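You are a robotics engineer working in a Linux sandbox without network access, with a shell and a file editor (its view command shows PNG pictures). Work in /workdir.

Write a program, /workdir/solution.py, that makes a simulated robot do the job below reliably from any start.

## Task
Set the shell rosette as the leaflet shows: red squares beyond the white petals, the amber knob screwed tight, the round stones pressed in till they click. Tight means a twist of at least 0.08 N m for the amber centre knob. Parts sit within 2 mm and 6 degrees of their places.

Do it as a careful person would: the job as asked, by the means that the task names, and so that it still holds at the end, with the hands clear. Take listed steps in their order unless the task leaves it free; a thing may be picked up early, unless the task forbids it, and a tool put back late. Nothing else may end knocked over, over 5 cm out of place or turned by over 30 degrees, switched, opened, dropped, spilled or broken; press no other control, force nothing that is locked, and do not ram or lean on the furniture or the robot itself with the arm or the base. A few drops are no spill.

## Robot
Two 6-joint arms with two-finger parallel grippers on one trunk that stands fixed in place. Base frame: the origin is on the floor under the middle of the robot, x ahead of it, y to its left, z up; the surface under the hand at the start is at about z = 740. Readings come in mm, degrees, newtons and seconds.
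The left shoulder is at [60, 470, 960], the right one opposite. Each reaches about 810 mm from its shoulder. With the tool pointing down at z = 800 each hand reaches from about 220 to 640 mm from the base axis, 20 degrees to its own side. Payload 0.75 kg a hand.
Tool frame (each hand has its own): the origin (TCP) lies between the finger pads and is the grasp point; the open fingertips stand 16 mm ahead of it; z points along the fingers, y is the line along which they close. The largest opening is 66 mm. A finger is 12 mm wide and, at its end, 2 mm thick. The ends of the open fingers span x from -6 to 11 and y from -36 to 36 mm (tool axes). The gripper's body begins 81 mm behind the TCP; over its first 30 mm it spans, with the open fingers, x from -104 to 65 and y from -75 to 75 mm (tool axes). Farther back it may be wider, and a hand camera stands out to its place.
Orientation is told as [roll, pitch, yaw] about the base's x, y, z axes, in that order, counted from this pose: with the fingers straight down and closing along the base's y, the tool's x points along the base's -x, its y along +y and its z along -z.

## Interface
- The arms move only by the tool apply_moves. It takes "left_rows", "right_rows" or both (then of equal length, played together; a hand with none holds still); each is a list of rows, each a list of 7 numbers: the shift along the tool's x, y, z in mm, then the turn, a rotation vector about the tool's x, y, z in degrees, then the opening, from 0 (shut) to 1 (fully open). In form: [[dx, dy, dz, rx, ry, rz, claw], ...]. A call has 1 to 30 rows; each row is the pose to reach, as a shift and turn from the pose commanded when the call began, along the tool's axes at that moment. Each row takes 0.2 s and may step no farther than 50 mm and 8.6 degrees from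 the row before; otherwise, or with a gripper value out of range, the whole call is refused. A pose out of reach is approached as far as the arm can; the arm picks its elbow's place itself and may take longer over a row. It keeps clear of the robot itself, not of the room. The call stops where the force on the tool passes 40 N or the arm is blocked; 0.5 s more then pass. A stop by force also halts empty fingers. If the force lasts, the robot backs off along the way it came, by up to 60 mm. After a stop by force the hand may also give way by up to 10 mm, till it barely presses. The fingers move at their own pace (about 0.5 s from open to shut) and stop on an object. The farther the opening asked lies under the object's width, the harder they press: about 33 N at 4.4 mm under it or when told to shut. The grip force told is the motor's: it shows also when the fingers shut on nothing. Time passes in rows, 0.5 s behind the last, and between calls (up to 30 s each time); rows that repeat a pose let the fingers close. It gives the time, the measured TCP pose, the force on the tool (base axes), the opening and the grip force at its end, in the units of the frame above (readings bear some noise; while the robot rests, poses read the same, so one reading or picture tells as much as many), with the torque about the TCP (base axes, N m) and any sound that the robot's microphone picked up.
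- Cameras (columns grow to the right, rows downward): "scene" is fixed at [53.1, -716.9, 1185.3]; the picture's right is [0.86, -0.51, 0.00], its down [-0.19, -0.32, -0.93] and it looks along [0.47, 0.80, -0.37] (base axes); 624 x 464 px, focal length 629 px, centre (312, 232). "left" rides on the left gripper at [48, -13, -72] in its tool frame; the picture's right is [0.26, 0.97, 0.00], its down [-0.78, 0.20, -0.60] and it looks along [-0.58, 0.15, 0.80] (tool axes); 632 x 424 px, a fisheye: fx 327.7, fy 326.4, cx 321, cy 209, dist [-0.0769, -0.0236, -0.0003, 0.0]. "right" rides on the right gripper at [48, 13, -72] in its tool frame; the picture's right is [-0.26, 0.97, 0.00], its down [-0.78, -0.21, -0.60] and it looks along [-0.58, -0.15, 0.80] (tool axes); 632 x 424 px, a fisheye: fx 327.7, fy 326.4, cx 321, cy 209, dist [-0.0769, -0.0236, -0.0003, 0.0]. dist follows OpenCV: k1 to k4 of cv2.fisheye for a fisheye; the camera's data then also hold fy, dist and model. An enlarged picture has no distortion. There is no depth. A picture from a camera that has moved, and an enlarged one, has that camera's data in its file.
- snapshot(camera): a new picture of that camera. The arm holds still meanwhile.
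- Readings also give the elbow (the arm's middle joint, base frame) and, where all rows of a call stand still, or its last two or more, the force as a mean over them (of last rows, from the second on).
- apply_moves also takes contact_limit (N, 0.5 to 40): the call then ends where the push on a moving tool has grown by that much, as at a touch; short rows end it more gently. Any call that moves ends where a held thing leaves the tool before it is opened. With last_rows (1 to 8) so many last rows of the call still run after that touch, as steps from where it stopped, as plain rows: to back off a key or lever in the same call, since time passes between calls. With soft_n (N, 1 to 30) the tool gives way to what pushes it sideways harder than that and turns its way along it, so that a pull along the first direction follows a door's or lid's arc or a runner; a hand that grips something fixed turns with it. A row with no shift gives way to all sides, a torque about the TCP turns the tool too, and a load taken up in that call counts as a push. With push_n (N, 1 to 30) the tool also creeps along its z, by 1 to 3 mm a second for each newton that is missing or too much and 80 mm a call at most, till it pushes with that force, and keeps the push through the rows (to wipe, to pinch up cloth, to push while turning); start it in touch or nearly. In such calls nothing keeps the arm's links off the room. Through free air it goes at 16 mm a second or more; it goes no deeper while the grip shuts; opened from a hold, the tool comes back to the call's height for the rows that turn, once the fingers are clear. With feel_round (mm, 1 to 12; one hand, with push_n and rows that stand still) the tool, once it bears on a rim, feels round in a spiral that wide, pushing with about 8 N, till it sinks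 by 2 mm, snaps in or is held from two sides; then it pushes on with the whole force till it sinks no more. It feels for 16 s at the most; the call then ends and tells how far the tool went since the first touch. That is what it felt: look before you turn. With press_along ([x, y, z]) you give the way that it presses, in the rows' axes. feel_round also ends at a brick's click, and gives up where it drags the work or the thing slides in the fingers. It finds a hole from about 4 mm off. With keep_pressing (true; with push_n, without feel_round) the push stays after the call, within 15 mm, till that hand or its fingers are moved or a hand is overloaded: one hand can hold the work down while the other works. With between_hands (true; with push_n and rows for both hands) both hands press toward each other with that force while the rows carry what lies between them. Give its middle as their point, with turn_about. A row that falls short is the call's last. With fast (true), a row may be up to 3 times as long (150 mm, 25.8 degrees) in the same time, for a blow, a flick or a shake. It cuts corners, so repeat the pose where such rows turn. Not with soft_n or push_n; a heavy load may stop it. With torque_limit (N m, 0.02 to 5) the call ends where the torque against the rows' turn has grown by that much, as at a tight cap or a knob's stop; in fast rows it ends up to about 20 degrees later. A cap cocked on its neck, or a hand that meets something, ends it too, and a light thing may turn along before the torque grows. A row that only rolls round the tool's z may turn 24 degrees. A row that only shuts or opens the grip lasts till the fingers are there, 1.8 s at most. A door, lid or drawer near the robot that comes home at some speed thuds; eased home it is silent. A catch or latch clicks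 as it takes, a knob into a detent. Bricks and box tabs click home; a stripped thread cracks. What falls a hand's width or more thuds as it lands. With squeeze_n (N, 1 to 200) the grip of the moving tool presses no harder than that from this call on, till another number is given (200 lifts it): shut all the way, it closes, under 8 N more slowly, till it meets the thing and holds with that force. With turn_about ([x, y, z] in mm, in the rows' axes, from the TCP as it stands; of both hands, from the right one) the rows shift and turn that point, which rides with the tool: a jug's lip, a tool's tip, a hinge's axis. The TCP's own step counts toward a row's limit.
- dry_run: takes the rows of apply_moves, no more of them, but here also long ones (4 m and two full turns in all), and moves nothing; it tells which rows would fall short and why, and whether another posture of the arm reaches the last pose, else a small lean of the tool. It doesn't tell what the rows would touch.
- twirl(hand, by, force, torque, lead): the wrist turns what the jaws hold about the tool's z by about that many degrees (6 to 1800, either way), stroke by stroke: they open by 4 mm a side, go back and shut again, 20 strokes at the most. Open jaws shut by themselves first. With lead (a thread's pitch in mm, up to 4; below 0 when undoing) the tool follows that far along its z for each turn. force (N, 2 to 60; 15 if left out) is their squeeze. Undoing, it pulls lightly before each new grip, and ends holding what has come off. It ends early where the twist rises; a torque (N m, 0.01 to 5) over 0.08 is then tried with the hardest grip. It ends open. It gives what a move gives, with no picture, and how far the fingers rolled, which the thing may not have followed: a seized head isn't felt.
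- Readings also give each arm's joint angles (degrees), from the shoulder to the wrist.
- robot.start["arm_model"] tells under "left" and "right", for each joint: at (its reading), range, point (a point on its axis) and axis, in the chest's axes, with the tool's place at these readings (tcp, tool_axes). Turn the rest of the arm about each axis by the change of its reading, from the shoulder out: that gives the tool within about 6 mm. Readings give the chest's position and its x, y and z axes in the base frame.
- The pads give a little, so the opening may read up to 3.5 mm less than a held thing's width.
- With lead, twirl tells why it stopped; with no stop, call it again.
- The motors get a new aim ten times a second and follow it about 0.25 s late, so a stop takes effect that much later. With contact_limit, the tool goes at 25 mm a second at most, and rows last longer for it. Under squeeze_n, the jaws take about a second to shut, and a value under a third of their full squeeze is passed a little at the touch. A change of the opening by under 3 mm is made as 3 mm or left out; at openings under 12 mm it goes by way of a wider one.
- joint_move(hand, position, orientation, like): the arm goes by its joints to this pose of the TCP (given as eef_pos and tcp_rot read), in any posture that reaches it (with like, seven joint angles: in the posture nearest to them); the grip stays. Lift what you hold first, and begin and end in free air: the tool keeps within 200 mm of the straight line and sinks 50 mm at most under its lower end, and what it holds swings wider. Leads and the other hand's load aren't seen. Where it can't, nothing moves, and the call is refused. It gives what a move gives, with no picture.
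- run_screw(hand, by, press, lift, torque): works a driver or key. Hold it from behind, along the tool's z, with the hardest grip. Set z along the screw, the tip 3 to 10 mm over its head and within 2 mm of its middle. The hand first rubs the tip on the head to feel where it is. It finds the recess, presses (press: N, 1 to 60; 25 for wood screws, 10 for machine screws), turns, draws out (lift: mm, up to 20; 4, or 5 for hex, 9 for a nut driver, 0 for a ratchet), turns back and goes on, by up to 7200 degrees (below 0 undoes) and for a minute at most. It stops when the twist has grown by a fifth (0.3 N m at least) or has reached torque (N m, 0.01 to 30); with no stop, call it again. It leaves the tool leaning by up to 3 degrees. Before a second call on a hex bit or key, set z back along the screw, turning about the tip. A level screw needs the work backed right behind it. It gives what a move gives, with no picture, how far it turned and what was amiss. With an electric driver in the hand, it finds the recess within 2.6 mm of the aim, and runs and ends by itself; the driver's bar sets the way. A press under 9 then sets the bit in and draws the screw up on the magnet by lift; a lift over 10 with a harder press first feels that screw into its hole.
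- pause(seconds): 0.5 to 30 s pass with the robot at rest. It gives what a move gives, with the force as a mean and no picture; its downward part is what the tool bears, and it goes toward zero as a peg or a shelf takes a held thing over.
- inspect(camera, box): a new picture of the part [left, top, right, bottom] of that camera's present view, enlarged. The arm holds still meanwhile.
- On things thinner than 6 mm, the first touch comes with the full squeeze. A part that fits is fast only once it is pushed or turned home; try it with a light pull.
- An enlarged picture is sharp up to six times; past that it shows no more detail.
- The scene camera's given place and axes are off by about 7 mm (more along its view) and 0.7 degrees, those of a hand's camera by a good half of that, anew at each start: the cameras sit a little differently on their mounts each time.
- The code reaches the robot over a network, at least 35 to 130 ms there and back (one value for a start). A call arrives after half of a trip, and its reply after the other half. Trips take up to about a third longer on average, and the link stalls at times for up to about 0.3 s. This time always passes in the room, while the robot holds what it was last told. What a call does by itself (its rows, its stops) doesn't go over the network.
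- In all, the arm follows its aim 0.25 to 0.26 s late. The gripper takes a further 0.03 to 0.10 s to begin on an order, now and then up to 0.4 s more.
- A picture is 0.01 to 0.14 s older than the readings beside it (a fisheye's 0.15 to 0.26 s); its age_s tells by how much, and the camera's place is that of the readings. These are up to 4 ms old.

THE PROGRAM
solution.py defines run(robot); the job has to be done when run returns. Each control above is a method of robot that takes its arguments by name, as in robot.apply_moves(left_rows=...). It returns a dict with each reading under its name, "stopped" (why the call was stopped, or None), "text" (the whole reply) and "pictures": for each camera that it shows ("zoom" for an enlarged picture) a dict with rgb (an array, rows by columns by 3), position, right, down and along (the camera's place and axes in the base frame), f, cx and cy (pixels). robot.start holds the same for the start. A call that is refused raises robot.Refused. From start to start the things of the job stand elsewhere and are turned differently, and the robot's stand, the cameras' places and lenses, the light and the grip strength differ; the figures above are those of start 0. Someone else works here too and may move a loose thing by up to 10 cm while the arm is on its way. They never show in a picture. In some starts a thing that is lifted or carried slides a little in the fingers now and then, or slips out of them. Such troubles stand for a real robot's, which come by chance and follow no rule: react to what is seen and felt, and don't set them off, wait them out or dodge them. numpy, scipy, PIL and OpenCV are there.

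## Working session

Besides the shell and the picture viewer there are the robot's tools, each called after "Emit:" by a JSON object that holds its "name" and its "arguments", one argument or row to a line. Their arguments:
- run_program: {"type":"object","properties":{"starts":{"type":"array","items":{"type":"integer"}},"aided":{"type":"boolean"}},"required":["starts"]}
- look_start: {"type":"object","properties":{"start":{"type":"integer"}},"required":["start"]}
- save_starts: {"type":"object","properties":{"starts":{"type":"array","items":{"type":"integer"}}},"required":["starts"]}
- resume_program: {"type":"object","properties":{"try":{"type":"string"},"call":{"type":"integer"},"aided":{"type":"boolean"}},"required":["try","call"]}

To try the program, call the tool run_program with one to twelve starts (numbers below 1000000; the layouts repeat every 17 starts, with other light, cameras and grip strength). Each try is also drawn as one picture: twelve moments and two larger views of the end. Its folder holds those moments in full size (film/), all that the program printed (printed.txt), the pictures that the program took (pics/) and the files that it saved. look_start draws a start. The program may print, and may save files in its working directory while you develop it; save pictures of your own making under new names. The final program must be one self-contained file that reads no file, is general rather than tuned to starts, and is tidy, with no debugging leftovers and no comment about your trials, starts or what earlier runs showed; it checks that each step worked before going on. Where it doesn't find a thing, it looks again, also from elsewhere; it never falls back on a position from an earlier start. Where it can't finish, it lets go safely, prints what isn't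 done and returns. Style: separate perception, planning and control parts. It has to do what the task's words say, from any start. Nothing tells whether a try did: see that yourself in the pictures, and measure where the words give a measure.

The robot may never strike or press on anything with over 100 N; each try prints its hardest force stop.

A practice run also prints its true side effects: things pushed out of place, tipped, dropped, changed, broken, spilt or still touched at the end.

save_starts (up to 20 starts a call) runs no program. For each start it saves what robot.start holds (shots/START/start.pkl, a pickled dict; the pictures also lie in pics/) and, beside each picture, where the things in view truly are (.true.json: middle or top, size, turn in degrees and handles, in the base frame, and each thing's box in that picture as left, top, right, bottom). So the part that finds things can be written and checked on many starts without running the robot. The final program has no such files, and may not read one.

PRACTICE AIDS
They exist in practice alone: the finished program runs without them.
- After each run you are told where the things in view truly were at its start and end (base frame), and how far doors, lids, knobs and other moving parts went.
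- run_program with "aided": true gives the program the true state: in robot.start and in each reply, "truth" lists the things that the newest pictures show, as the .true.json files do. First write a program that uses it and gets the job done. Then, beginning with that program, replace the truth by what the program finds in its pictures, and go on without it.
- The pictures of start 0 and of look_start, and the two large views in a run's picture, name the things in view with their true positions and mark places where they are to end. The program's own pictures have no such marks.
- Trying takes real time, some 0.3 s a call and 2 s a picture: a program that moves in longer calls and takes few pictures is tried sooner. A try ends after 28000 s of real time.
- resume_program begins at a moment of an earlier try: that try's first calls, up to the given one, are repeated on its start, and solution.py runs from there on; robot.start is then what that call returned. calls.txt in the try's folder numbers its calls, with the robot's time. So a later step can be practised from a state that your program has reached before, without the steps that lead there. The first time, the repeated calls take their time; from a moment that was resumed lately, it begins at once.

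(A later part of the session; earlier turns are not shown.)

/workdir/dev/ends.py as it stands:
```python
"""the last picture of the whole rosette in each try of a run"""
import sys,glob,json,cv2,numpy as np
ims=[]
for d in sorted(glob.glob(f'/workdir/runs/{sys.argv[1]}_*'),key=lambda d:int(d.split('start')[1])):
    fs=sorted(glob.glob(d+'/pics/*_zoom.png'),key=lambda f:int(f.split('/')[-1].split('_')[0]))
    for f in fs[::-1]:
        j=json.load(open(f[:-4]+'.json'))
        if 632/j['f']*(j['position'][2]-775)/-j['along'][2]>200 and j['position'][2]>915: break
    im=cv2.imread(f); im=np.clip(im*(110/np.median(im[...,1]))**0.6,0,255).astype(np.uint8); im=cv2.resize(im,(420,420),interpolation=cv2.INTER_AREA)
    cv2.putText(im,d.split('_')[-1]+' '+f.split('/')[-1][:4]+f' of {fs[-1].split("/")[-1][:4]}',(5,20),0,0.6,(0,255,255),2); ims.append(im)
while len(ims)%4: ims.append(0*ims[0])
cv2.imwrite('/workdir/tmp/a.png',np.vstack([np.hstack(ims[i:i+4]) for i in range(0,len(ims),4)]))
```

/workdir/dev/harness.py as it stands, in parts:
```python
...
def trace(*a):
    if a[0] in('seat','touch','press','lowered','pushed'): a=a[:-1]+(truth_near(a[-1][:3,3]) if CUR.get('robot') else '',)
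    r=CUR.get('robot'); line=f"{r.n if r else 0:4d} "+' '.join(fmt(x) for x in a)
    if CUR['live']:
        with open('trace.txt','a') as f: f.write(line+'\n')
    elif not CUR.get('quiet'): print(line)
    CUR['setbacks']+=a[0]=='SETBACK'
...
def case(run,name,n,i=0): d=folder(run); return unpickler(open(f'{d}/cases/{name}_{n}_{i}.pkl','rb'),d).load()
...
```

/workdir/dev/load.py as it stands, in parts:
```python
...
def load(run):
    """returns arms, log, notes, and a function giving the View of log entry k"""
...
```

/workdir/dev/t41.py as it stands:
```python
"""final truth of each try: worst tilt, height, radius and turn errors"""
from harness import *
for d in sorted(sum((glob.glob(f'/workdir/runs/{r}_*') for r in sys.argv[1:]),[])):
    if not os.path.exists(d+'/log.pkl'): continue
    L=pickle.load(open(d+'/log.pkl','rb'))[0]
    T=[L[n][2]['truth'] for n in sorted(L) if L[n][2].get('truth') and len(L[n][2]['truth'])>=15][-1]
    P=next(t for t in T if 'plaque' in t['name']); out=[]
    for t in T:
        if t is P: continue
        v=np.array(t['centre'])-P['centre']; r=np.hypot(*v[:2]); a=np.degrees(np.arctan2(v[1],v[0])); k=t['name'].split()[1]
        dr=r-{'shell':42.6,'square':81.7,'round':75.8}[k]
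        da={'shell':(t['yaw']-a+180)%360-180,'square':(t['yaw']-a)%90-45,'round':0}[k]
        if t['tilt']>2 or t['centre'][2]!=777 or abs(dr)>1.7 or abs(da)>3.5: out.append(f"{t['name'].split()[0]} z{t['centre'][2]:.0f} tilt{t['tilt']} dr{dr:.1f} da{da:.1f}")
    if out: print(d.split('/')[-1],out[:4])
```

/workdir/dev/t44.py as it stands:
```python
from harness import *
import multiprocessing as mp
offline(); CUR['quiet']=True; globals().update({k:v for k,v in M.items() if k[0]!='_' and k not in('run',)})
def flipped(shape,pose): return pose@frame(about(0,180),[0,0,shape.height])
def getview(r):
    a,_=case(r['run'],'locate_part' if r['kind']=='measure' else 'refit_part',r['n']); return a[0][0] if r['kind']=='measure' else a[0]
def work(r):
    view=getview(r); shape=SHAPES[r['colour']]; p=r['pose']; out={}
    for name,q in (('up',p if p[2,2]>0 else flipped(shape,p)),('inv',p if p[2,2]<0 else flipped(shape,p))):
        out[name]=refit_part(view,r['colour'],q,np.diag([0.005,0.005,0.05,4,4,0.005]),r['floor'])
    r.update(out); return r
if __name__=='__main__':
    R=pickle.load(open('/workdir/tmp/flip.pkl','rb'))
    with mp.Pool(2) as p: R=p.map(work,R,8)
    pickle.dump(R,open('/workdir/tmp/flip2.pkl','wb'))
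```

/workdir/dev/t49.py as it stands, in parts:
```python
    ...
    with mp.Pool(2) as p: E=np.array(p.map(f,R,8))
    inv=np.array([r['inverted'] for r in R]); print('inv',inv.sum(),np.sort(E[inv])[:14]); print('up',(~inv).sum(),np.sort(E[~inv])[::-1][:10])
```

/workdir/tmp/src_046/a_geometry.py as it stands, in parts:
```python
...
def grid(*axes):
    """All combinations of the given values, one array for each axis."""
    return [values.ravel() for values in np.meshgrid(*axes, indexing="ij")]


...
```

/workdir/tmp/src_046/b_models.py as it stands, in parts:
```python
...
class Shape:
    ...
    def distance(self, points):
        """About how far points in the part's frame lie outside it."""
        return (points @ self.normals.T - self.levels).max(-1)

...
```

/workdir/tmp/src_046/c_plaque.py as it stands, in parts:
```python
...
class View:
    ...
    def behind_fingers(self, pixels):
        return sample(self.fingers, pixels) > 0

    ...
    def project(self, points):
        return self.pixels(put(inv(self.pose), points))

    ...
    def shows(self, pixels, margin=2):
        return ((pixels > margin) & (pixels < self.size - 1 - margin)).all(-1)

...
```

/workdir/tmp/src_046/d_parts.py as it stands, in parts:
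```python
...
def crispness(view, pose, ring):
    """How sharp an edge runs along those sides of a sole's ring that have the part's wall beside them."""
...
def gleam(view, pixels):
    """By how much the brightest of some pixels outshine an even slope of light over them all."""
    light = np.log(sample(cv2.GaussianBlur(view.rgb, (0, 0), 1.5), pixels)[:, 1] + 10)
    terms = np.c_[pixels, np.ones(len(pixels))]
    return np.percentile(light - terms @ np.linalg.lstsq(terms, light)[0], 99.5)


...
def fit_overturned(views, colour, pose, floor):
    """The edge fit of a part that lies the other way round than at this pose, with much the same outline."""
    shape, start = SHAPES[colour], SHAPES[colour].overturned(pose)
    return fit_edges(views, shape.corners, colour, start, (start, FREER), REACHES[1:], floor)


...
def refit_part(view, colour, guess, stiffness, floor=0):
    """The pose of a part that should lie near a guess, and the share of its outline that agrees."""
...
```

Emit:
{"name": "run_program", "arguments": {
  "starts": [119,120,121,122,123,124,125,126,127,128,129,130],
  "aided": true
}}

```text
start 119: the program ran to its end; ended at 1777 s after 889 calls; force stops 0; side effects: none; picture: runs/046_start119/film.png
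truly, at the start (base frame, mm): round plaque middle [480.0, 35.0, 764.0], turned -91.0 degrees; white shell petal middle [447.0, 304.0, 757.0], turned 28.0 degrees; red square stone middle [499.0, -203.0, 757.0], turned 156.0 degrees; pink shell petal middle [375.0, 183.0, 757.0], turned 178.0 degrees; blue square stone middle [390.0, -97.0, 757.0], turned -70.0 degrees; white shell petal middle [358.0, 278.0, 757.0], turned -176.0 degrees; red square stone middle [383.0, -266.0, 757.0], turned -121.0 degrees; pink shell petal middle [551.0, 190.0, 757.0], turned -59.0 degrees; blue square stone middle [553.0, -134.0, 757.0], turned -77.0 degrees; white shell petal middle [581.0, 249.0, 757.0], turned 47.0 degrees; red square stone middle [516.0, -313.0, 747.0], turned -7.0 degrees; pink shell petal middle [435.0, 211.0, 757.0], turned -24.0 degrees; blue square stone middle [462.0, -116.0, 757.0], turned 70.0 degrees; teal round stone middle [324.0, 237.0, 757.0], turned -94.0 degrees; teal round stone middle [321.0, 150.0, 757.0], turned -91.0 degrees; teal round stone middle [289.0, 108.0, 757.0], turned 10.0 degrees
truly, at the end (base frame, mm): round plaque middle [480.0, 33.0, 764.0], turned -93.0 degrees; white shell petal middle [522.0, 31.0, 777.0], turned -2.0 degrees; red square stone middle [435.0, -37.0, 777.0], turned 102.0 degrees; pink shell petal middle [437.0, 35.0, 777.0], turned 177.0 degrees; blue square stone middle [523.0, 102.0, 777.0], turned 102.0 degrees; white shell petal middle [457.0, -4.0, 777.0], turned -124.0 degrees; red square stone middle [442.0, 105.0, 777.0], turned -18.0 degrees; pink shell petal middle [499.0, -5.0, 777.0], turned -63.0 degrees; blue square stone middle [517.0, -41.0, 777.0], turned -18.0 degrees; white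 shell petal middle [460.0, 71.0, 777.0], turned 117.0 degrees; red square stone middle [561.0, 29.0, 777.0], turned 42.0 degrees; pink shell petal middle [502.0, 69.0, 777.0], turned 58.0 degrees; blue square stone middle [398.0, 36.0, 777.0], turned 43.0 degrees; teal round stone middle [412.0, -2.0, 777.0], turned -99.0 degrees; teal round stone middle [416.0, 74.0, 777.0], turned -90.0 degrees; teal round stone middle [483.0, 108.0, 777.0], turned 26.0 degrees
The rosette is set.
real 1038

start 120: the program ran to its end; ended at 1974 s after 1003 calls; force stops 0; side effects: none; picture: runs/046_start120/film.png
truly, at the start (base frame, mm): round plaque middle [530.0, -23.0, 764.0], turned -90.0 degrees; white shell petal middle [515.0, 232.0, 757.0], turned 5.0 degrees; red square stone middle [505.0, -245.0, 757.0], turned 140.0 degrees; pink shell petal middle [455.0, 139.0, 757.0], turned -115.0 degrees; blue square stone middle [468.0, -226.0, 757.0], turned 100.0 degrees; white shell petal middle [440.0, 232.0, 757.0], turned 10.0 degrees; red square stone middle [435.0, -360.0, 747.0], turned 162.0 degrees; pink shell petal middle [621.0, 124.0, 757.0], turned -30.0 degrees; blue square stone middle [584.0, -181.0, 757.0], turned 90.0 degrees; white shell petal middle [594.0, 205.0, 757.0], turned -29.0 degrees; red square stone middle [614.0, -296.0, 757.0], turned 45.0 degrees; pink shell petal middle [515.0, 157.0, 757.0], turned 175.0 degrees; blue square stone middle [510.0, -203.0, 757.0], turned -91.0 degrees; teal round stone middle [393.0, 104.0, 757.0], turned 167.0 degrees; teal round stone middle [300.0, 66.0, 747.0], turned -107.0 degrees; teal round stone middle [314.0, 23.0, 750.0], turned 87.0 degrees
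truly, at the end (base frame, mm): round plaque middle [529.0, -21.0, 764.0], turned -82.0 degrees; white shell petal middle [571.0, -14.0, 777.0], turned 8.0 degrees; red square stone middle [498.0, -96.0, 777.0], turned 113.0 degrees; pink shell petal middle [544.0, 19.0, 777.0], turned 69.0 degrees; blue square stone middle [579.0, -85.0, 777.0], turned 173.0 degrees; white shell petal middle [513.0, -60.0, 777.0], turned -113.0 degrees; red square stone middle [478.0, 44.0, 777.0], turned 173.0 degrees; pink shell petal middle [555.0, -55.0, 777.0], turned -51.0 degrees; blue square stone middle [448.0, -32.0, 777.0], turned 143.0 degrees; white shell petal middle [503.0, 13.0, 777.0], turned 128.0 degrees; red square stone middle [610.0, -9.0, 777.0], turned 53.0 degrees; pink shell petal middle [487.0, -26.0, 777.0], turned -173.0 degrees; blue square stone middle [559.0, 56.0, 777.0], turned -67.0 degrees; teal round stone middle [518.0, 55.0, 777.0], turned -170.0 degrees; teal round stone middle [599.0, -49.0, 777.0], turned -142.0 degrees; teal round stone middle [589.0, 26.0, 777.0], turned -98.0 degrees
Setback: the amber knob slipped from the fingers.
The rosette is set.
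real 1156

start 121: the program ran to its end; ended at 1759 s after 904 calls; force stops 0; side effects: none; picture: runs/046_start121/film.png
truly, at the start (base frame, mm): round plaque middle [556.0, -1.0, 764.0], turned -96.0 degrees; white shell petal middle [514.0, 261.0, 757.0], turned 43.0 degrees; red square stone middle [530.0, -224.0, 757.0], turned -68.0 degrees; pink shell petal middle [443.0, 192.0, 757.0], turned 26.0 degrees; blue square stone middle [459.0, -204.0, 757.0], turned -87.0 degrees; white shell petal middle [410.0, 271.0, 757.0], turned 69.0 degrees; red square stone middle [406.0, -276.0, 757.0], turned 113.0 degrees; pink shell petal middle [610.0, 243.0, 757.0], turned 163.0 degrees; blue square stone middle [568.0, -179.0, 757.0], turned -44.0 degrees; white shell petal middle [609.0, 326.0, 757.0], turned 86.0 degrees; red square stone middle [587.0, -275.0, 757.0], turned 87.0 degrees; pink shell petal middle [515.0, 207.0, 757.0], turned 175.0 degrees; blue square stone middle [505.0, -183.0, 757.0], turned 34.0 degrees; teal round stone middle [386.0, 184.0, 757.0], turned -163.0 degrees; teal round stone middle [312.0, 152.0, 750.0], turned 97.0 degrees; teal round stone middle [387.0, 135.0, 757.0], turned 63.0 degrees
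truly, at the end (base frame, mm): round plaque middle [557.0, 1.0, 764.0], turned -94.0 degrees; white shell petal middle [538.0, 40.0, 777.0], turned 116.0 degrees; red square stone middle [511.0, -67.0, 777.0], turned -79.0 degrees; pink shell petal middle [581.0, 36.0, 777.0], turned 57.0 degrees; blue square stone middle [593.0, -73.0, 777.0], turned -19.0 degrees; white shell petal middle [533.0, -34.0, 777.0], turned -124.0 degrees; red square stone middle [521.0, 74.0, 777.0], turned 161.0 degrees; pink shell petal middle [576.0, -37.0, 777.0], turned -64.0 degrees; blue square stone middle [603.0, 69.0, 777.0], turned -79.0 degrees; white shell petal middle [600.0, -2.0, 777.0], turned -4.0 degrees; red square stone middle [638.0, -5.0, 777.0], turned 131.0 degrees; pink shell petal middle [514.0, 4.0, 777.0], turned 176.0 degrees; blue square stone middle [476.0, 7.0, 777.0], turned 41.0 degrees; teal round stone middle [563.0, 77.0, 777.0], turned -154.0 degrees; teal round stone middle [489.0, -32.0, 777.0], turned 91.0 degrees; teal round stone middle [620.0, -42.0, 777.0], turned -10.0 degrees
The rosette is set.
real 1008

start 122: the program ran to its end; ended at 1785 s after 903 calls; force stops 0; side effects: none; picture: runs/046_start122/film.png
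truly, at the start (base frame, mm): round plaque middle [556.0, 55.0, 764.0], turned 179.0 degrees; white shell petal middle [477.0, 358.0, 757.0], turned 13.0 degrees; red square stone middle [484.0, -204.0, 757.0], turned -130.0 degrees; pink shell petal middle [417.0, 272.0, 757.0], turned 171.0 degrees; blue square stone middle [404.0, -96.0, 757.0], turned 124.0 degrees; white shell petal middle [439.0, 312.0, 757.0], turned 9.0 degrees; red square stone middle [419.0, -246.0, 757.0], turned -125.0 degrees; pink shell petal middle [591.0, 277.0, 757.0], turned 96.0 degrees; blue square stone middle [600.0, -100.0, 757.0], turned -160.0 degrees; white shell petal middle [564.0, 370.0, 756.0], turned 112.0 degrees; red square stone middle [531.0, -245.0, 757.0], turned -14.0 degrees; pink shell petal middle [524.0, 262.0, 757.0], turned 168.0 degrees; blue square stone middle [451.0, -113.0, 757.0], turned 178.0 degrees; teal round stone middle [355.0, 168.0, 757.0], turned 179.0 degrees; teal round stone middle [332.0, 115.0, 757.0], turned 166.0 degrees; teal round stone middle [388.0, 95.0, 757.0], turned 133.0 degrees
truly, at the end (base frame, mm): round plaque middle [557.0, 54.0, 764.0], turned -175.0 degrees; white shell petal middle [561.0, 11.0, 777.0], turned -85.0 degrees; red square stone middle [564.0, -28.0, 777.0], turned -130.0 degrees; pink shell petal middle [522.0, 30.0, 777.0], turned -146.0 degrees; blue square stone middle [631.0, 19.0, 777.0], turned 109.0 degrees; white shell petal middle [592.0, 79.0, 777.0], turned 35.0 degrees; red square stone middle [483.0, 89.0, 777.0], turned -160.0 degrees; pink shell petal middle [595.0, 36.0, 777.0], turned -25.0 degrees; blue square stone middle [549.0, 136.0, 777.0], turned -130.0 degrees; white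 shell petal middle [518.0, 72.0, 777.0], turned 155.0 degrees; red square stone middle [624.0, 101.0, 777.0], turned 80.0 degrees; pink shell petal middle [553.0, 97.0, 777.0], turned 95.0 degrees; blue square stone middle [490.0, 7.0, 777.0], turned 170.0 degrees; teal round stone middle [513.0, 116.0, 777.0], turned -159.0 degrees; teal round stone middle [481.0, 47.0, 777.0], turned -174.0 degrees; teal round stone middle [600.0, -8.0, 777.0], turned 180.0 degrees
Setback: the teal round stone seems to lie upside down.
Setback: the teal round stone can't be set as it is held.
The rosette is set.
real 1047

start 123: the program ran to its end; ended at 1686 s after 849 calls; force stops 0; side effects: none; picture: runs/046_start123/film.png
truly, at the start (base frame, mm): round plaque middle [483.0, 20.0, 764.0], turned -17.0 degrees; white shell petal middle [468.0, 342.0, 757.0], turned 103.0 degrees; red square stone middle [421.0, -242.0, 757.0], turned -74.0 degrees; pink shell petal middle [403.0, 218.0, 757.0], turned -12.0 degrees; blue square stone middle [368.0, -164.0, 757.0], turned 39.0 degrees; white shell petal middle [406.0, 293.0, 757.0], turned 8.0 degrees; red square stone middle [348.0, -202.0, 757.0], turned 118.0 degrees; pink shell petal middle [575.0, 248.0, 757.0], turned 94.0 degrees; blue square stone middle [489.0, -159.0, 757.0], turned 177.0 degrees; white shell petal middle [555.0, 317.0, 757.0], turned -132.0 degrees; red square stone middle [559.0, -258.0, 757.0], turned -31.0 degrees; pink shell petal middle [471.0, 196.0, 757.0], turned 176.0 degrees; blue square stone middle [427.0, -153.0, 757.0], turned 55.0 degrees; teal round stone middle [330.0, 245.0, 757.0], turned -6.0 degrees; teal round stone middle [304.0, 170.0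, 757.0], turned -119.0 degrees; teal round stone middle [315.0, 113.0, 757.0], turned -51.0 degrees
truly, at the end (base frame, mm): round plaque middle [483.0, 16.0, 764.0], turned -18.0 degrees; white shell petal middle [470.0, -24.0, 777.0], turned -109.0 degrees; red square stone middle [428.0, 77.0, 777.0], turned -3.0 degrees; pink shell petal middle [496.0, 57.0, 777.0], turned 72.0 degrees; blue square stone middle [537.0, -45.0, 777.0], turned 87.0 degrees; white shell petal middle [454.0, 49.0, 777.0], turned 132.0 degrees; red square stone middle [457.0, -61.0, 777.0], turned 116.0 degrees; pink shell petal middle [441.0, 8.0, 777.0], turned -169.0 degrees; blue square stone middle [403.0, 0.0, 777.0], turned -124.0 degrees; white shell petal middle [525.0, 25.0, 777.0], turned 11.0 degrees; red square stone middle [563.0, 33.0, 777.0], turned -33.0 degrees; pink shell petal middle [511.0, -15.0, 777.0], turned -49.0 degrees; blue square stone middle [509.0, 94.0, 777.0], turned -153.0 degrees; teal round stone middle [498.0, -58.0, 777.0], turned -163.0 degrees; teal round stone middle [426.0, -34.0, 777.0], turned -122.0 degrees; teal round stone middle [468.0, 91.0, 777.0], turned -40.0 degrees
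Setback: the pink petal slipped from the fingers.
The rosette is set.
real 953

start 124: the program ran to its end; ended at 1685 s after 859 calls; force stops 0; side effects: none; picture: runs/046_start124/film.png
truly, at the start (base frame, mm): round plaque middle [480.0, 127.0, 764.0], turned -90.0 degrees; white shell petal middle [455.0, 376.0, 757.0], turned 55.0 degrees; red square stone middle [519.0, -145.0, 757.0], turned 8.0 degrees; pink shell petal middle [359.0, 319.0, 757.0], turned -100.0 degrees; blue square stone middle [440.0, -74.0, 757.0], turned 56.0 degrees; white shell petal middle [360.0, 390.0, 757.0], turned 144.0 degrees; red square stone middle [399.0, -170.0, 757.0], turned -31.0 degrees; pink shell petal middle [552.0, 335.0, 757.0], turned -144.0 degrees; blue square stone middle [556.0, -65.0, 757.0], turned -150.0 degrees; white shell petal middle [613.0, 355.0, 747.0], turned 88.0 degrees; red square stone middle [555.0, -175.0, 757.0], turned 123.0 degrees; pink shell petal middle [465.0, 307.0, 757.0], turned 175.0 degrees; blue square stone middle [460.0, -26.0, 757.0], turned -28.0 degrees; teal round stone middle [265.0, 299.0, 747.0], turned 27.0 degrees; teal round stone middle [267.0, 217.0, 747.0], turned 124.0 degrees; teal round stone middle [269.0, 171.0, 752.0], turned 177.0 degrees
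truly, at the end (base frame, mm): round plaque middle [487.0, 137.0, 764.0], turned -90.0 degrees; white shell petal middle [466.0, 100.0, 777.0], turned -119.0 degrees; red square stone middle [445.0, 207.0, 777.0], turned 75.0 degrees; pink shell petal middle [508.0, 174.0, 777.0], turned 60.0 degrees; blue square stone middle [405.0, 136.0, 777.0], turned 46.0 degrees; white shell petal middle [465.0, 174.0, 777.0], turned 120.0 degrees; red square stone middle [446.0, 66.0, 777.0], turned -75.0 degrees; pink shell petal middle [509.0, 100.0, 777.0], turned -59.0 degrees; blue square stone middle [528.0, 66.0, 777.0], turned -105.0 degrees; white shell petal middle [529.0, 137.0, 777.0], turned 1.0 degrees; red square stone middle [569.0, 137.0, 777.0], turned 135.0 degrees; pink shell petal middle [444.0, 137.0, 777.0], turned -180.0 degrees; blue square stone middle [527.0, 208.0, 777.0], turned 15.0 degrees; teal round stone middle [487.0, 61.0, 777.0], turned 108.0 degrees; teal round stone middle [421.0, 174.0, 777.0], turned 90.0 degrees; teal round stone middle [421.0, 98.0, 777.0], turned -164.0 degrees
The rosette is set.
real 996

start 125: the program ran to its end; ended at 1870 s after 953 calls; force stops 0; side effects: none; picture: runs/046_start125/film.png
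truly, at the start (base frame, mm): round plaque middle [480.0, 127.0, 764.0], turned -90.0 degrees; white shell petal middle [465.0, 382.0, 757.0], turned 5.0 degrees; red square stone middle [494.0, -122.0, 757.0], turned -157.0 degrees; pink shell petal middle [390.0, 307.0, 757.0], turned -10.0 degrees; blue square stone middle [390.0, -53.0, 757.0], turned -105.0 degrees; white shell petal middle [386.0, 413.0, 757.0], turned 152.0 degrees; red square stone middle [439.0, -197.0, 747.0], turned -4.0 degrees; pink shell petal middle [576.0, 311.0, 757.0], turned -104.0 degrees; blue square stone middle [513.0, -75.0, 757.0], turned -36.0 degrees; white shell petal middle [586.0, 364.0, 757.0], turned -3.0 degrees; red square stone middle [521.0, -169.0, 757.0], turned -44.0 degrees; pink shell petal middle [465.0, 307.0, 757.0], turned 175.0 degrees; blue square stone middle [467.0, -74.0, 757.0], turned 53.0 degrees; teal round stone middle [336.0, 296.0, 757.0], turned 73.0 degrees; teal round stone middle [282.0, 256.0, 757.0], turned -113.0 degrees; teal round stone middle [263.0, 166.0, 750.0], turned -90.0 degrees
truly, at the end (base frame, mm): round plaque middle [482.0, 132.0, 764.0], turned -92.0 degrees; white shell petal middle [459.0, 96.0, 777.0], turned -123.0 degrees; red square stone middle [438.0, 63.0, 777.0], turned -167.0 degrees; pink shell petal middle [501.0, 94.0, 777.0], turned -62.0 degrees; blue square stone middle [519.0, 59.0, 777.0], turned -107.0 degrees; white shell petal middle [461.0, 170.0, 777.0], turned 117.0 degrees; red square stone middle [443.0, 205.0, 777.0], turned -17.0 degrees; pink shell petal middle [504.0, 168.0, 777.0], turned 58.0 degrees; blue square stone middle [400.0, 135.0, 777.0], turned -47.0 degrees; white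 shell petal middle [524.0, 130.0, 777.0], turned -2.0 degrees; red square stone middle [563.0, 129.0, 777.0], turned -47.0 degrees; pink shell petal middle [439.0, 134.0, 777.0], turned 178.0 degrees; blue square stone middle [525.0, 201.0, 777.0], turned -77.0 degrees; teal round stone middle [417.0, 173.0, 777.0], turned 53.0 degrees; teal round stone middle [414.0, 97.0, 777.0], turned -120.0 degrees; teal round stone middle [479.0, 56.0, 777.0], turned -150.0 degrees
The rosette is set.
real 1081

start 126: the program ran to its end; ended at 1712 s after 902 calls; force stops 0; side effects: none; picture: runs/046_start126/film.png
truly, at the start (base frame, mm): round plaque middle [537.0, 49.0, 764.0], turned -87.0 degrees; white shell petal middle [488.0, 292.0, 757.0], turned 67.0 degrees; red square stone middle [488.0, -203.0, 757.0], turned -33.0 degrees; pink shell petal middle [421.0, 183.0, 757.0], turned -121.0 degrees; blue square stone middle [426.0, -158.0, 757.0], turned -58.0 degrees; white shell petal middle [429.0, 324.0, 757.0], turned 175.0 degrees; red square stone middle [453.0, -264.0, 757.0], turned 74.0 degrees; pink shell petal middle [633.0, 211.0, 757.0], turned -69.0 degrees; blue square stone middle [618.0, -172.0, 757.0], turned -59.0 degrees; white shell petal middle [618.0, 347.0, 757.0], turned -122.0 degrees; red square stone middle [617.0, -253.0, 757.0], turned 80.0 degrees; pink shell petal middle [512.0, 190.0, 757.0], turned 163.0 degrees; blue square stone middle [564.0, -171.0, 757.0], turned 20.0 degrees; teal round stone middle [369.0, 140.0, 757.0], turned -135.0 degrees; teal round stone middle [320.0, 112.0, 747.0], turned 93.0 degrees; teal round stone middle [374.0, 96.0, 757.0], turned -87.0 degrees
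truly, at the end (base frame, mm): round plaque middle [543.0, 52.0, 764.0], turned -98.0 degrees; white shell petal middle [527.0, 92.0, 777.0], turned 112.0 degrees; red square stone middle [492.0, -12.0, 777.0], turned -83.0 degrees; pink shell petal middle [569.0, 86.0, 777.0], turned 52.0 degrees; blue square stone middle [593.0, 116.0, 777.0], turned 97.0 degrees; white shell petal middle [516.0, 19.0, 777.0], turned -128.0 degrees; red square stone middle [512.0, 128.0, 777.0], turned 157.0 degrees; pink shell petal middle [558.0, 13.0, 777.0], turned -68.0 degrees; blue square stone middle [573.0, -24.0, 777.0], turned -23.0 degrees; white shell petal middle [585.0, 46.0, 777.0], turned -8.0 degrees; red square stone middle [624.0, 40.0, 777.0], turned 127.0 degrees; pink shell petal middle [500.0, 58.0, 777.0], turned 172.0 degrees; blue square stone middle [461.0, 64.0, 777.0], turned 37.0 degrees; teal round stone middle [483.0, 99.0, 777.0], turned 178.0 degrees; teal round stone middle [472.0, 24.0, 777.0], turned 33.0 degrees; teal round stone middle [553.0, 127.0, 777.0], turned 41.0 degrees
The rosette is set.
real 978

start 127: the program ran to its end; ended at 1829 s after 898 calls; force stops 0; side effects: none; picture: runs/046_start127/film.png
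truly, at the start (base frame, mm): round plaque middle [526.0, 67.0, 764.0], turned -85.0 degrees; white shell petal middle [482.0, 367.0, 757.0], turned -73.0 degrees; red square stone middle [567.0, -198.0, 757.0], turned 70.0 degrees; pink shell petal middle [420.0, 238.0, 757.0], turned -5.0 degrees; blue square stone middle [419.0, -157.0, 757.0], turned 109.0 degrees; white shell petal middle [363.0, 296.0, 757.0], turned -172.0 degrees; red square stone middle [478.0, -170.0, 757.0], turned 7.0 degrees; pink shell petal middle [641.0, 249.0, 751.0], turned 97.0 degrees; blue square stone middle [610.0, -86.0, 757.0], turned 149.0 degrees; white shell petal middle [543.0, 409.0, 747.0], turned 0.0 degrees; red square stone middle [610.0, -201.0, 757.0], turned 133.0 degrees; pink shell petal middle [491.0, 267.0, 757.0], turned 6.0 degrees; blue square stone middle [523.0, -114.0, 757.0], turned -86.0 degrees; teal round stone middle [331.0, 240.0, 757.0], turned 78.0 degrees; teal round stone middle [322.0, 192.0, 757.0], turned -2.0 degrees; teal round stone middle [362.0, 108.0, 757.0], turned -85.0 degrees
truly, at the end (base frame, mm): round plaque middle [529.0, 67.0, 764.0], turned -87.0 degrees; white shell petal middle [510.0, 29.0, 777.0], turned -116.0 degrees; red square stone middle [483.0, 136.0, 777.0], turned 78.0 degrees; pink shell petal middle [486.0, 65.0, 777.0], turned -177.0 degrees; blue square stone middle [447.0, 62.0, 777.0], turned 138.0 degrees; white shell petal middle [505.0, 103.0, 777.0], turned 124.0 degrees; red square stone middle [492.0, -6.0, 777.0], turned 18.0 degrees; pink shell petal middle [552.0, 32.0, 777.0], turned -56.0 degrees; blue square stone middle [565.0, 140.0, 777.0], turned 108.0 degrees; white shell petal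 middle [571.0, 70.0, 777.0], turned 3.0 degrees; red square stone middle [610.0, 72.0, 777.0], turned 138.0 degrees; pink shell petal middle [547.0, 106.0, 777.0], turned 64.0 degrees; blue square stone middle [573.0, -1.0, 777.0], turned 78.0 degrees; teal round stone middle [533.0, -8.0, 777.0], turned -76.0 degrees; teal round stone middle [465.0, 26.0, 777.0], turned -10.0 degrees; teal round stone middle [524.0, 143.0, 777.0], turned -107.0 degrees
The rosette is set.
real 1069

start 128: the program ran to its end; ended at 1770 s after 883 calls; force stops 0; side effects: none; picture: runs/046_start128/film.png
truly, at the start (base frame, mm): round plaque middle [487.0, 22.0, 764.0], turned -89.0 degrees; white shell petal middle [414.0, 357.0, 747.0], turned 15.0 degrees; red square stone middle [507.0, -184.0, 757.0], turned 124.0 degrees; pink shell petal middle [395.0, 200.0, 757.0], turned -9.0 degrees; blue square stone middle [365.0, -114.0, 757.0], turned 50.0 degrees; white shell petal middle [357.0, 260.0, 757.0], turned 31.0 degrees; red square stone middle [387.0, -167.0, 757.0], turned 172.0 degrees; pink shell petal middle [545.0, 202.0, 757.0], turned -1.0 degrees; blue square stone middle [567.0, -124.0, 757.0], turned 35.0 degrees; white shell petal middle [578.0, 269.0, 757.0], turned 124.0 degrees; red square stone middle [571.0, -260.0, 757.0], turned 164.0 degrees; pink shell petal middle [468.0, 183.0, 757.0], turned 142.0 degrees; blue square stone middle [504.0, -137.0, 757.0], turned 127.0 degrees; teal round stone middle [287.0, 172.0, 757.0], turned 143.0 degrees; teal round stone middle [320.0, 98.0, 757.0], turned 83.0 degrees; teal round stone middle [277.0, 35.0, 752.0], turned 31.0 degrees
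truly, at the end (base frame, mm): round plaque middle [492.0, 27.0, 764.0], turned -85.0 degrees; white shell petal middle [535.0, 31.0, 777.0], turned 5.0 degrees; red square stone middle [445.0, 94.0, 777.0], turned 170.0 degrees; pink shell petal middle [510.0, 66.0, 777.0], turned 65.0 degrees; blue square stone middle [527.0, 101.0, 777.0], turned -160.0 degrees; white shell petal middle [468.0, 63.0, 777.0], turned 125.0 degrees; red square stone middle [457.0, -47.0, 777.0], turned 110.0 degrees; pink shell petal middle [516.0, -8.0, 777.0], turned -55.0 degrees; blue square stone middle [539.0, -40.0, 777.0], turned 80.0 degrees; white shell petal middle [474.0, -11.0, 777.0], turned -115.0 degrees; red square stone middle [574.0, 34.0, 777.0], turned -130.0 degrees; pink shell petal middle [450.0, 24.0, 777.0], turned -176.0 degrees; blue square stone middle [411.0, 20.0, 777.0], turned 140.0 degrees; teal round stone middle [430.0, -16.0, 777.0], turned 143.0 degrees; teal round stone middle [424.0, 60.0, 777.0], turned 67.0 degrees; teal round stone middle [499.0, -48.0, 777.0], turned -152.0 degrees
The rosette is set.
real 1033

start 129: the program ran to its end; ended at 1592 s after 839 calls; force stops 0; side effects: none; picture: runs/046_start129/film.png
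truly, at the start (base frame, mm): round plaque middle [480.0, 77.0, 764.0], turned -90.0 degrees; white shell petal middle [455.0, 327.0, 757.0], turned -37.0 degrees; red square stone middle [476.0, -230.0, 757.0], turned -25.0 degrees; pink shell petal middle [394.0, 236.0, 757.0], turned -80.0 degrees; blue square stone middle [358.0, -97.0, 757.0], turned -94.0 degrees; white shell petal middle [389.0, 371.0, 757.0], turned 155.0 degrees; red square stone middle [414.0, -192.0, 757.0], turned -58.0 degrees; pink shell petal middle [558.0, 293.0, 757.0], turned -171.0 degrees; blue square stone middle [572.0, -62.0, 757.0], turned 45.0 degrees; white shell petal middle [531.0, 369.0, 757.0], turned -70.0 degrees; red square stone middle [583.0, -159.0, 757.0], turned 142.0 degrees; pink shell petal middle [465.0, 257.0, 757.0], turned 175.0 degrees; blue square stone middle [438.0, -61.0, 757.0], turned -65.0 degrees; teal round stone middle [326.0, 280.0, 757.0], turned 99.0 degrees; teal round stone middle [266.0, 192.0, 747.0], turned -17.0 degrees; teal round stone middle [286.0, 123.0, 757.0], turned 176.0 degrees
truly, at the end (base frame, mm): round plaque middle [479.0, 74.0, 764.0], turned -93.0 degrees; white shell petal middle [455.0, 38.0, 777.0], turned -123.0 degrees; red square stone middle [442.0, 147.0, 777.0], turned -18.0 degrees; pink shell petal middle [503.0, 109.0, 777.0], turned 57.0 degrees; blue square stone middle [524.0, 142.0, 777.0], turned 12.0 degrees; white shell petal middle [459.0, 112.0, 777.0], turned 117.0 degrees; red square stone middle [434.0, 5.0, 777.0], turned -78.0 degrees; pink shell petal middle [498.0, 36.0, 777.0], turned -64.0 degrees; blue square stone middle [515.0, 0.0, 777.0], turned 72.0 degrees; white shell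 petal middle [522.0, 71.0, 777.0], turned -4.0 degrees; red square stone middle [561.0, 69.0, 777.0], turned 132.0 degrees; pink shell petal middle [436.0, 77.0, 777.0], turned 177.0 degrees; blue square stone middle [397.0, 78.0, 777.0], turned -48.0 degrees; teal round stone middle [411.0, 40.0, 777.0], turned 85.0 degrees; teal round stone middle [542.0, 32.0, 777.0], turned 118.0 degrees; teal round stone middle [483.0, 150.0, 777.0], turned -160.0 degrees
Setback: the teal round stone isn't where it was seen.
Setback: the teal round stone seems to lie upside down.
The rosette is set.
real 916

start 130: the program ran to its end; ended at 1717 s after 914 calls; force stops 0; side effects: none; picture: runs/046_start130/film.png
truly, at the start (base frame, mm): round plaque middle [491.0, 80.0, 764.0], turned -6.0 degrees; white shell petal middle [424.0, 439.0, 755.0], turned 77.0 degrees; red square stone middle [438.0, -168.0, 757.0], turned 95.0 degrees; pink shell petal middle [381.0, 276.0, 757.0], turned -138.0 degrees; blue square stone middle [382.0, -57.0, 757.0], turned -106.0 degrees; white shell petal middle [382.0, 350.0, 757.0], turned 24.0 degrees; red square stone middle [368.0, -172.0, 757.0], turned 109.0 degrees; pink shell petal middle [512.0, 298.0, 757.0], turned -74.0 degrees; blue square stone middle [522.0, -61.0, 757.0], turned -78.0 degrees; white shell petal middle [483.0, 410.0, 757.0], turned 4.0 degrees; red square stone middle [556.0, -133.0, 757.0], turned -30.0 degrees; pink shell petal middle [461.0, 273.0, 757.0], turned -76.0 degrees; blue square stone middle [411.0, -103.0, 757.0], turned 58.0 degrees; teal round stone middle [321.0, 294.0, 757.0], turned -91.0 degrees; teal round stone middle [284.0, 240.0, 757.0],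 turned 73.0 degrees; teal round stone middle [318.0, 180.0, 757.0], turned -91.0 degrees
truly, at the end (base frame, mm): round plaque middle [488.0, 75.0, 764.0], turned -14.0 degrees; white shell petal middle [478.0, 34.0, 777.0], turned -104.0 degrees; red square stone middle [469.0, -4.0, 777.0], turned 121.0 degrees; pink shell petal middle [498.0, 117.0, 777.0], turned 77.0 degrees; blue square stone middle [410.0, 52.0, 777.0], turned -119.0 degrees; white shell petal middle [457.0, 105.0, 777.0], turned 137.0 degrees; red square stone middle [429.0, 132.0, 777.0], turned -179.0 degrees; pink shell petal middle [519.0, 46.0, 777.0], turned -43.0 degrees; blue square stone middle [507.0, 155.0, 777.0], turned -59.0 degrees; white shell petal middle [529.0, 87.0, 777.0], turned 16.0 degrees; red square stone middle [567.0, 98.0, 777.0], turned -28.0 degrees; pink shell petal middle [448.0, 63.0, 777.0], turned -163.0 degrees; blue square stone middle [547.0, 18.0, 777.0], turned 1.0 degrees; teal round stone middle [436.0, 20.0, 777.0], turned -105.0 degrees; teal round stone middle [510.0, 2.0, 777.0], turned -166.0 degrees; teal round stone middle [414.0, 93.0, 777.0], turned -103.0 degrees
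Setback: the arm was stopped on its way or lost its load.
The rosette is set.
real 1016
```

```bash
cd /workdir; cp -r src tmp/src_046; python3 dev/t41.py 046; for r in runs/046_*; do echo -n "$(grep -c '!! .*snap' $r/trace.txt)/$(grep -c '!! .*pop' $r/trace.txt) "; done; echo; for r in 122 129; do echo == $r; grep -B3 -A4 "upside" runs/046_start$r/trace.txt | grep -v -E " (settled|plaque) " | cut -c1-120; done; python3 dev/ends.py 046; python3 - <<'E'
import cv2
im=cv2.imread('/workdir/tmp/a.png'); cv2.imwrite('/workdir/tmp/a.png',cv2.resize(im,None,fx=0.8,fy=0.8,interpolation=cv2.INTER_AREA))
E
```

```text
6/0 6/0 6/0 6/0 6/0 7/1 6/0 6/0 6/0 6/0 6/0 6/0 
== 122
 440 measure teal 1 0.88 0.36 [382.2 96.2 749.5] [0.0 0.0 1.0] 0.00
 440 plan left True tilt 10.00 10.00
 442 pick refit [0.1 -0.2 0.7 -0.0 0.0 -0.0] 0.96
 442 SETBACK the teal round stone seems to lie upside down
 447 ==== teal [349.8 167.0 757.7] 0 6
 449 measure teal 1 0.93 0.35 [348.7 169.5 749.2] [0.0 -0.0 1.0] 0.00
 449 plan left True tilt 0.00 0.00
== 129
 527 measure teal 1 0.79 0.33 [266.2 191.6 739.7] [0.0 -0.0 1.0] 0.00
 527 plan left True tilt 10.00 10.00
 530 pick refit [-0.1 0.2 0.3 0.0 0.0 0.1] 0.98
 530 SETBACK the teal round stone seems to lie upside down
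 532 ==== teal [269.7 17.4 757.7] 0 2
 534 measure teal 1 0.98 0.22 [266.7 15.5 741.3] [0.0 -0.0 1.0] 0.00
 534 plan left True tilt 10.00 10.00
```

View /workdir/tmp/a.png

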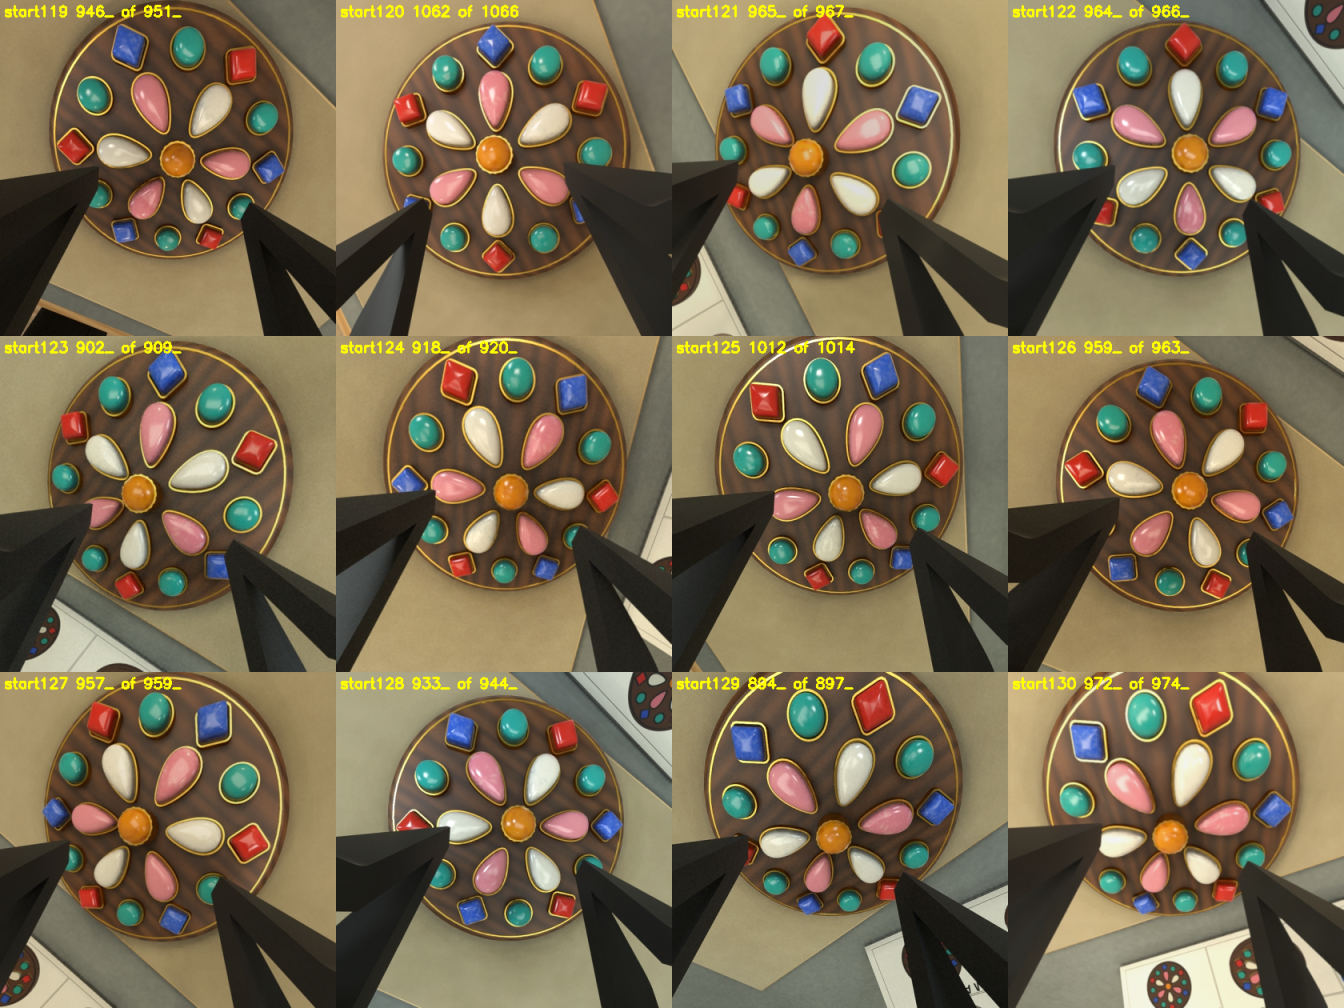

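```bash
cd /workdir; cat > dev/t50.py <<'E'
from t44 import *
import re
def s_of(v,shape,pose):
    face = np.transpose(grid(np.arange(-20, 20, 0.5), np.arange(-10, 10, 0.5), [0]))
    px = v.project(put(pose, face[shape.distance(face + shape.waist * EZ) < -2.6])); free=v.shows(px)&~v.behind_fingers(px)
    if free.mean()<0.5: return np.nan
    return np.log(crispness(v,pose,shape.corners[shape.corners[:,2]==0]))-1.5*np.log(gleam(v,px[free])+1e-3)
def f(j):
    run,n=j; a,_=case(run,'refit_part',n); v,c,guess=a[:3]
    if c=='amber' or guess[2,2]<0.9: return None
    p,sh=refit_part(*a); q,sh2=fit_overturned([v],c,p,a[4])
    return run,n,c,round(float(s_of(v,SHAPES[c],q)),2),round(float(sh2-sh),2)
def g(r):
    v=getview(r); c=r['colour']; p=r['up'][0]; q,sh2=fit_overturned([v],c,p,r['floor'])
    return c,r['kind'],round(float(s_of(v,SHAPES[c],q)),2),round(float(sh2-r['up'][1]),2)
if __name__=='__main__':
    J=[(d.split('/')[-1],int(l.split()[0])) for d in glob.glob('/workdir/runs/04[56]_*') for l in open(d+'/trace.txt') if 'pick refit' in l]
    I=[r for r in pickle.load(open('/workdir/tmp/flip2.pkl','rb')) if r['inverted'] and r['kind'] in('pick','measure')]
    with mp.Pool(2) as p: R=[r for r in p.map(f,J,8) if r and np.isfinite(r[3])]; Q=p.map(g,I,4)
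    for c in ('white','pink','teal','red','blue'):
        print(c,'up',len([r for r in R if r[2]==c]),sorted([r[3:] for r in R if r[2]==c])[::-1][:5],'\n    inv',sorted([q[2:] for q in Q if q[0]==c])[:7])
E
OMP_NUM_THREADS=1 python3 dev/t50.py
```

```text
white up 79 [(-1.67, -0.0), (-1.72, -0.05), (-1.77, 0.01), (-1.93, -0.0), (-2.11, 0.01)] 
    inv [(-3.39, -0.02), (-1.25, -0.15), (-1.06, 0.06), (-0.93, 0.05), (-0.63, 0.04), (-0.58, 0.14), (-0.48, -0.16)]
pink up 93 [(-3.11, -0.03), (-3.22, 0.01), (-3.3, -0.04), (-3.4, -0.01), (-3.43, -0.08)] 
    inv [(-2.38, 0.0), (-2.1, 0.26), (-1.82, 0.25), (-1.66, 0.24), (-1.49, 0.31), (-1.34, 0.17), (-1.34, 0.3)]
teal up 153 [(-1.14, 0.03), (-1.5, -0.04), (-1.54, -0.02), (-1.66, -0.07), (-1.69, -0.04)] 
    inv [(1.19, 0.14), (1.24, 0.12), (1.41, 0.14), (1.48, 0.06), (1.7, 0.13), (1.75, 0.07), (2.07, 0.04)]
red up 73 [(-0.75, 0.22), (-3.37, -0.06), (-3.39, -0.0), (-3.4, -0.15), (-3.44, -0.16)] 
    inv []
blue up 99 [(-2.1, -0.2), (-2.24, -0.17), (-2.48, -0.19), (-2.66, 0.0), (-2.81, -0.09)] 
    inv [(-1.63, 0.01), (-0.99, 0.01), (-0.98, 0.03), (-0.56, 0.02)]
```

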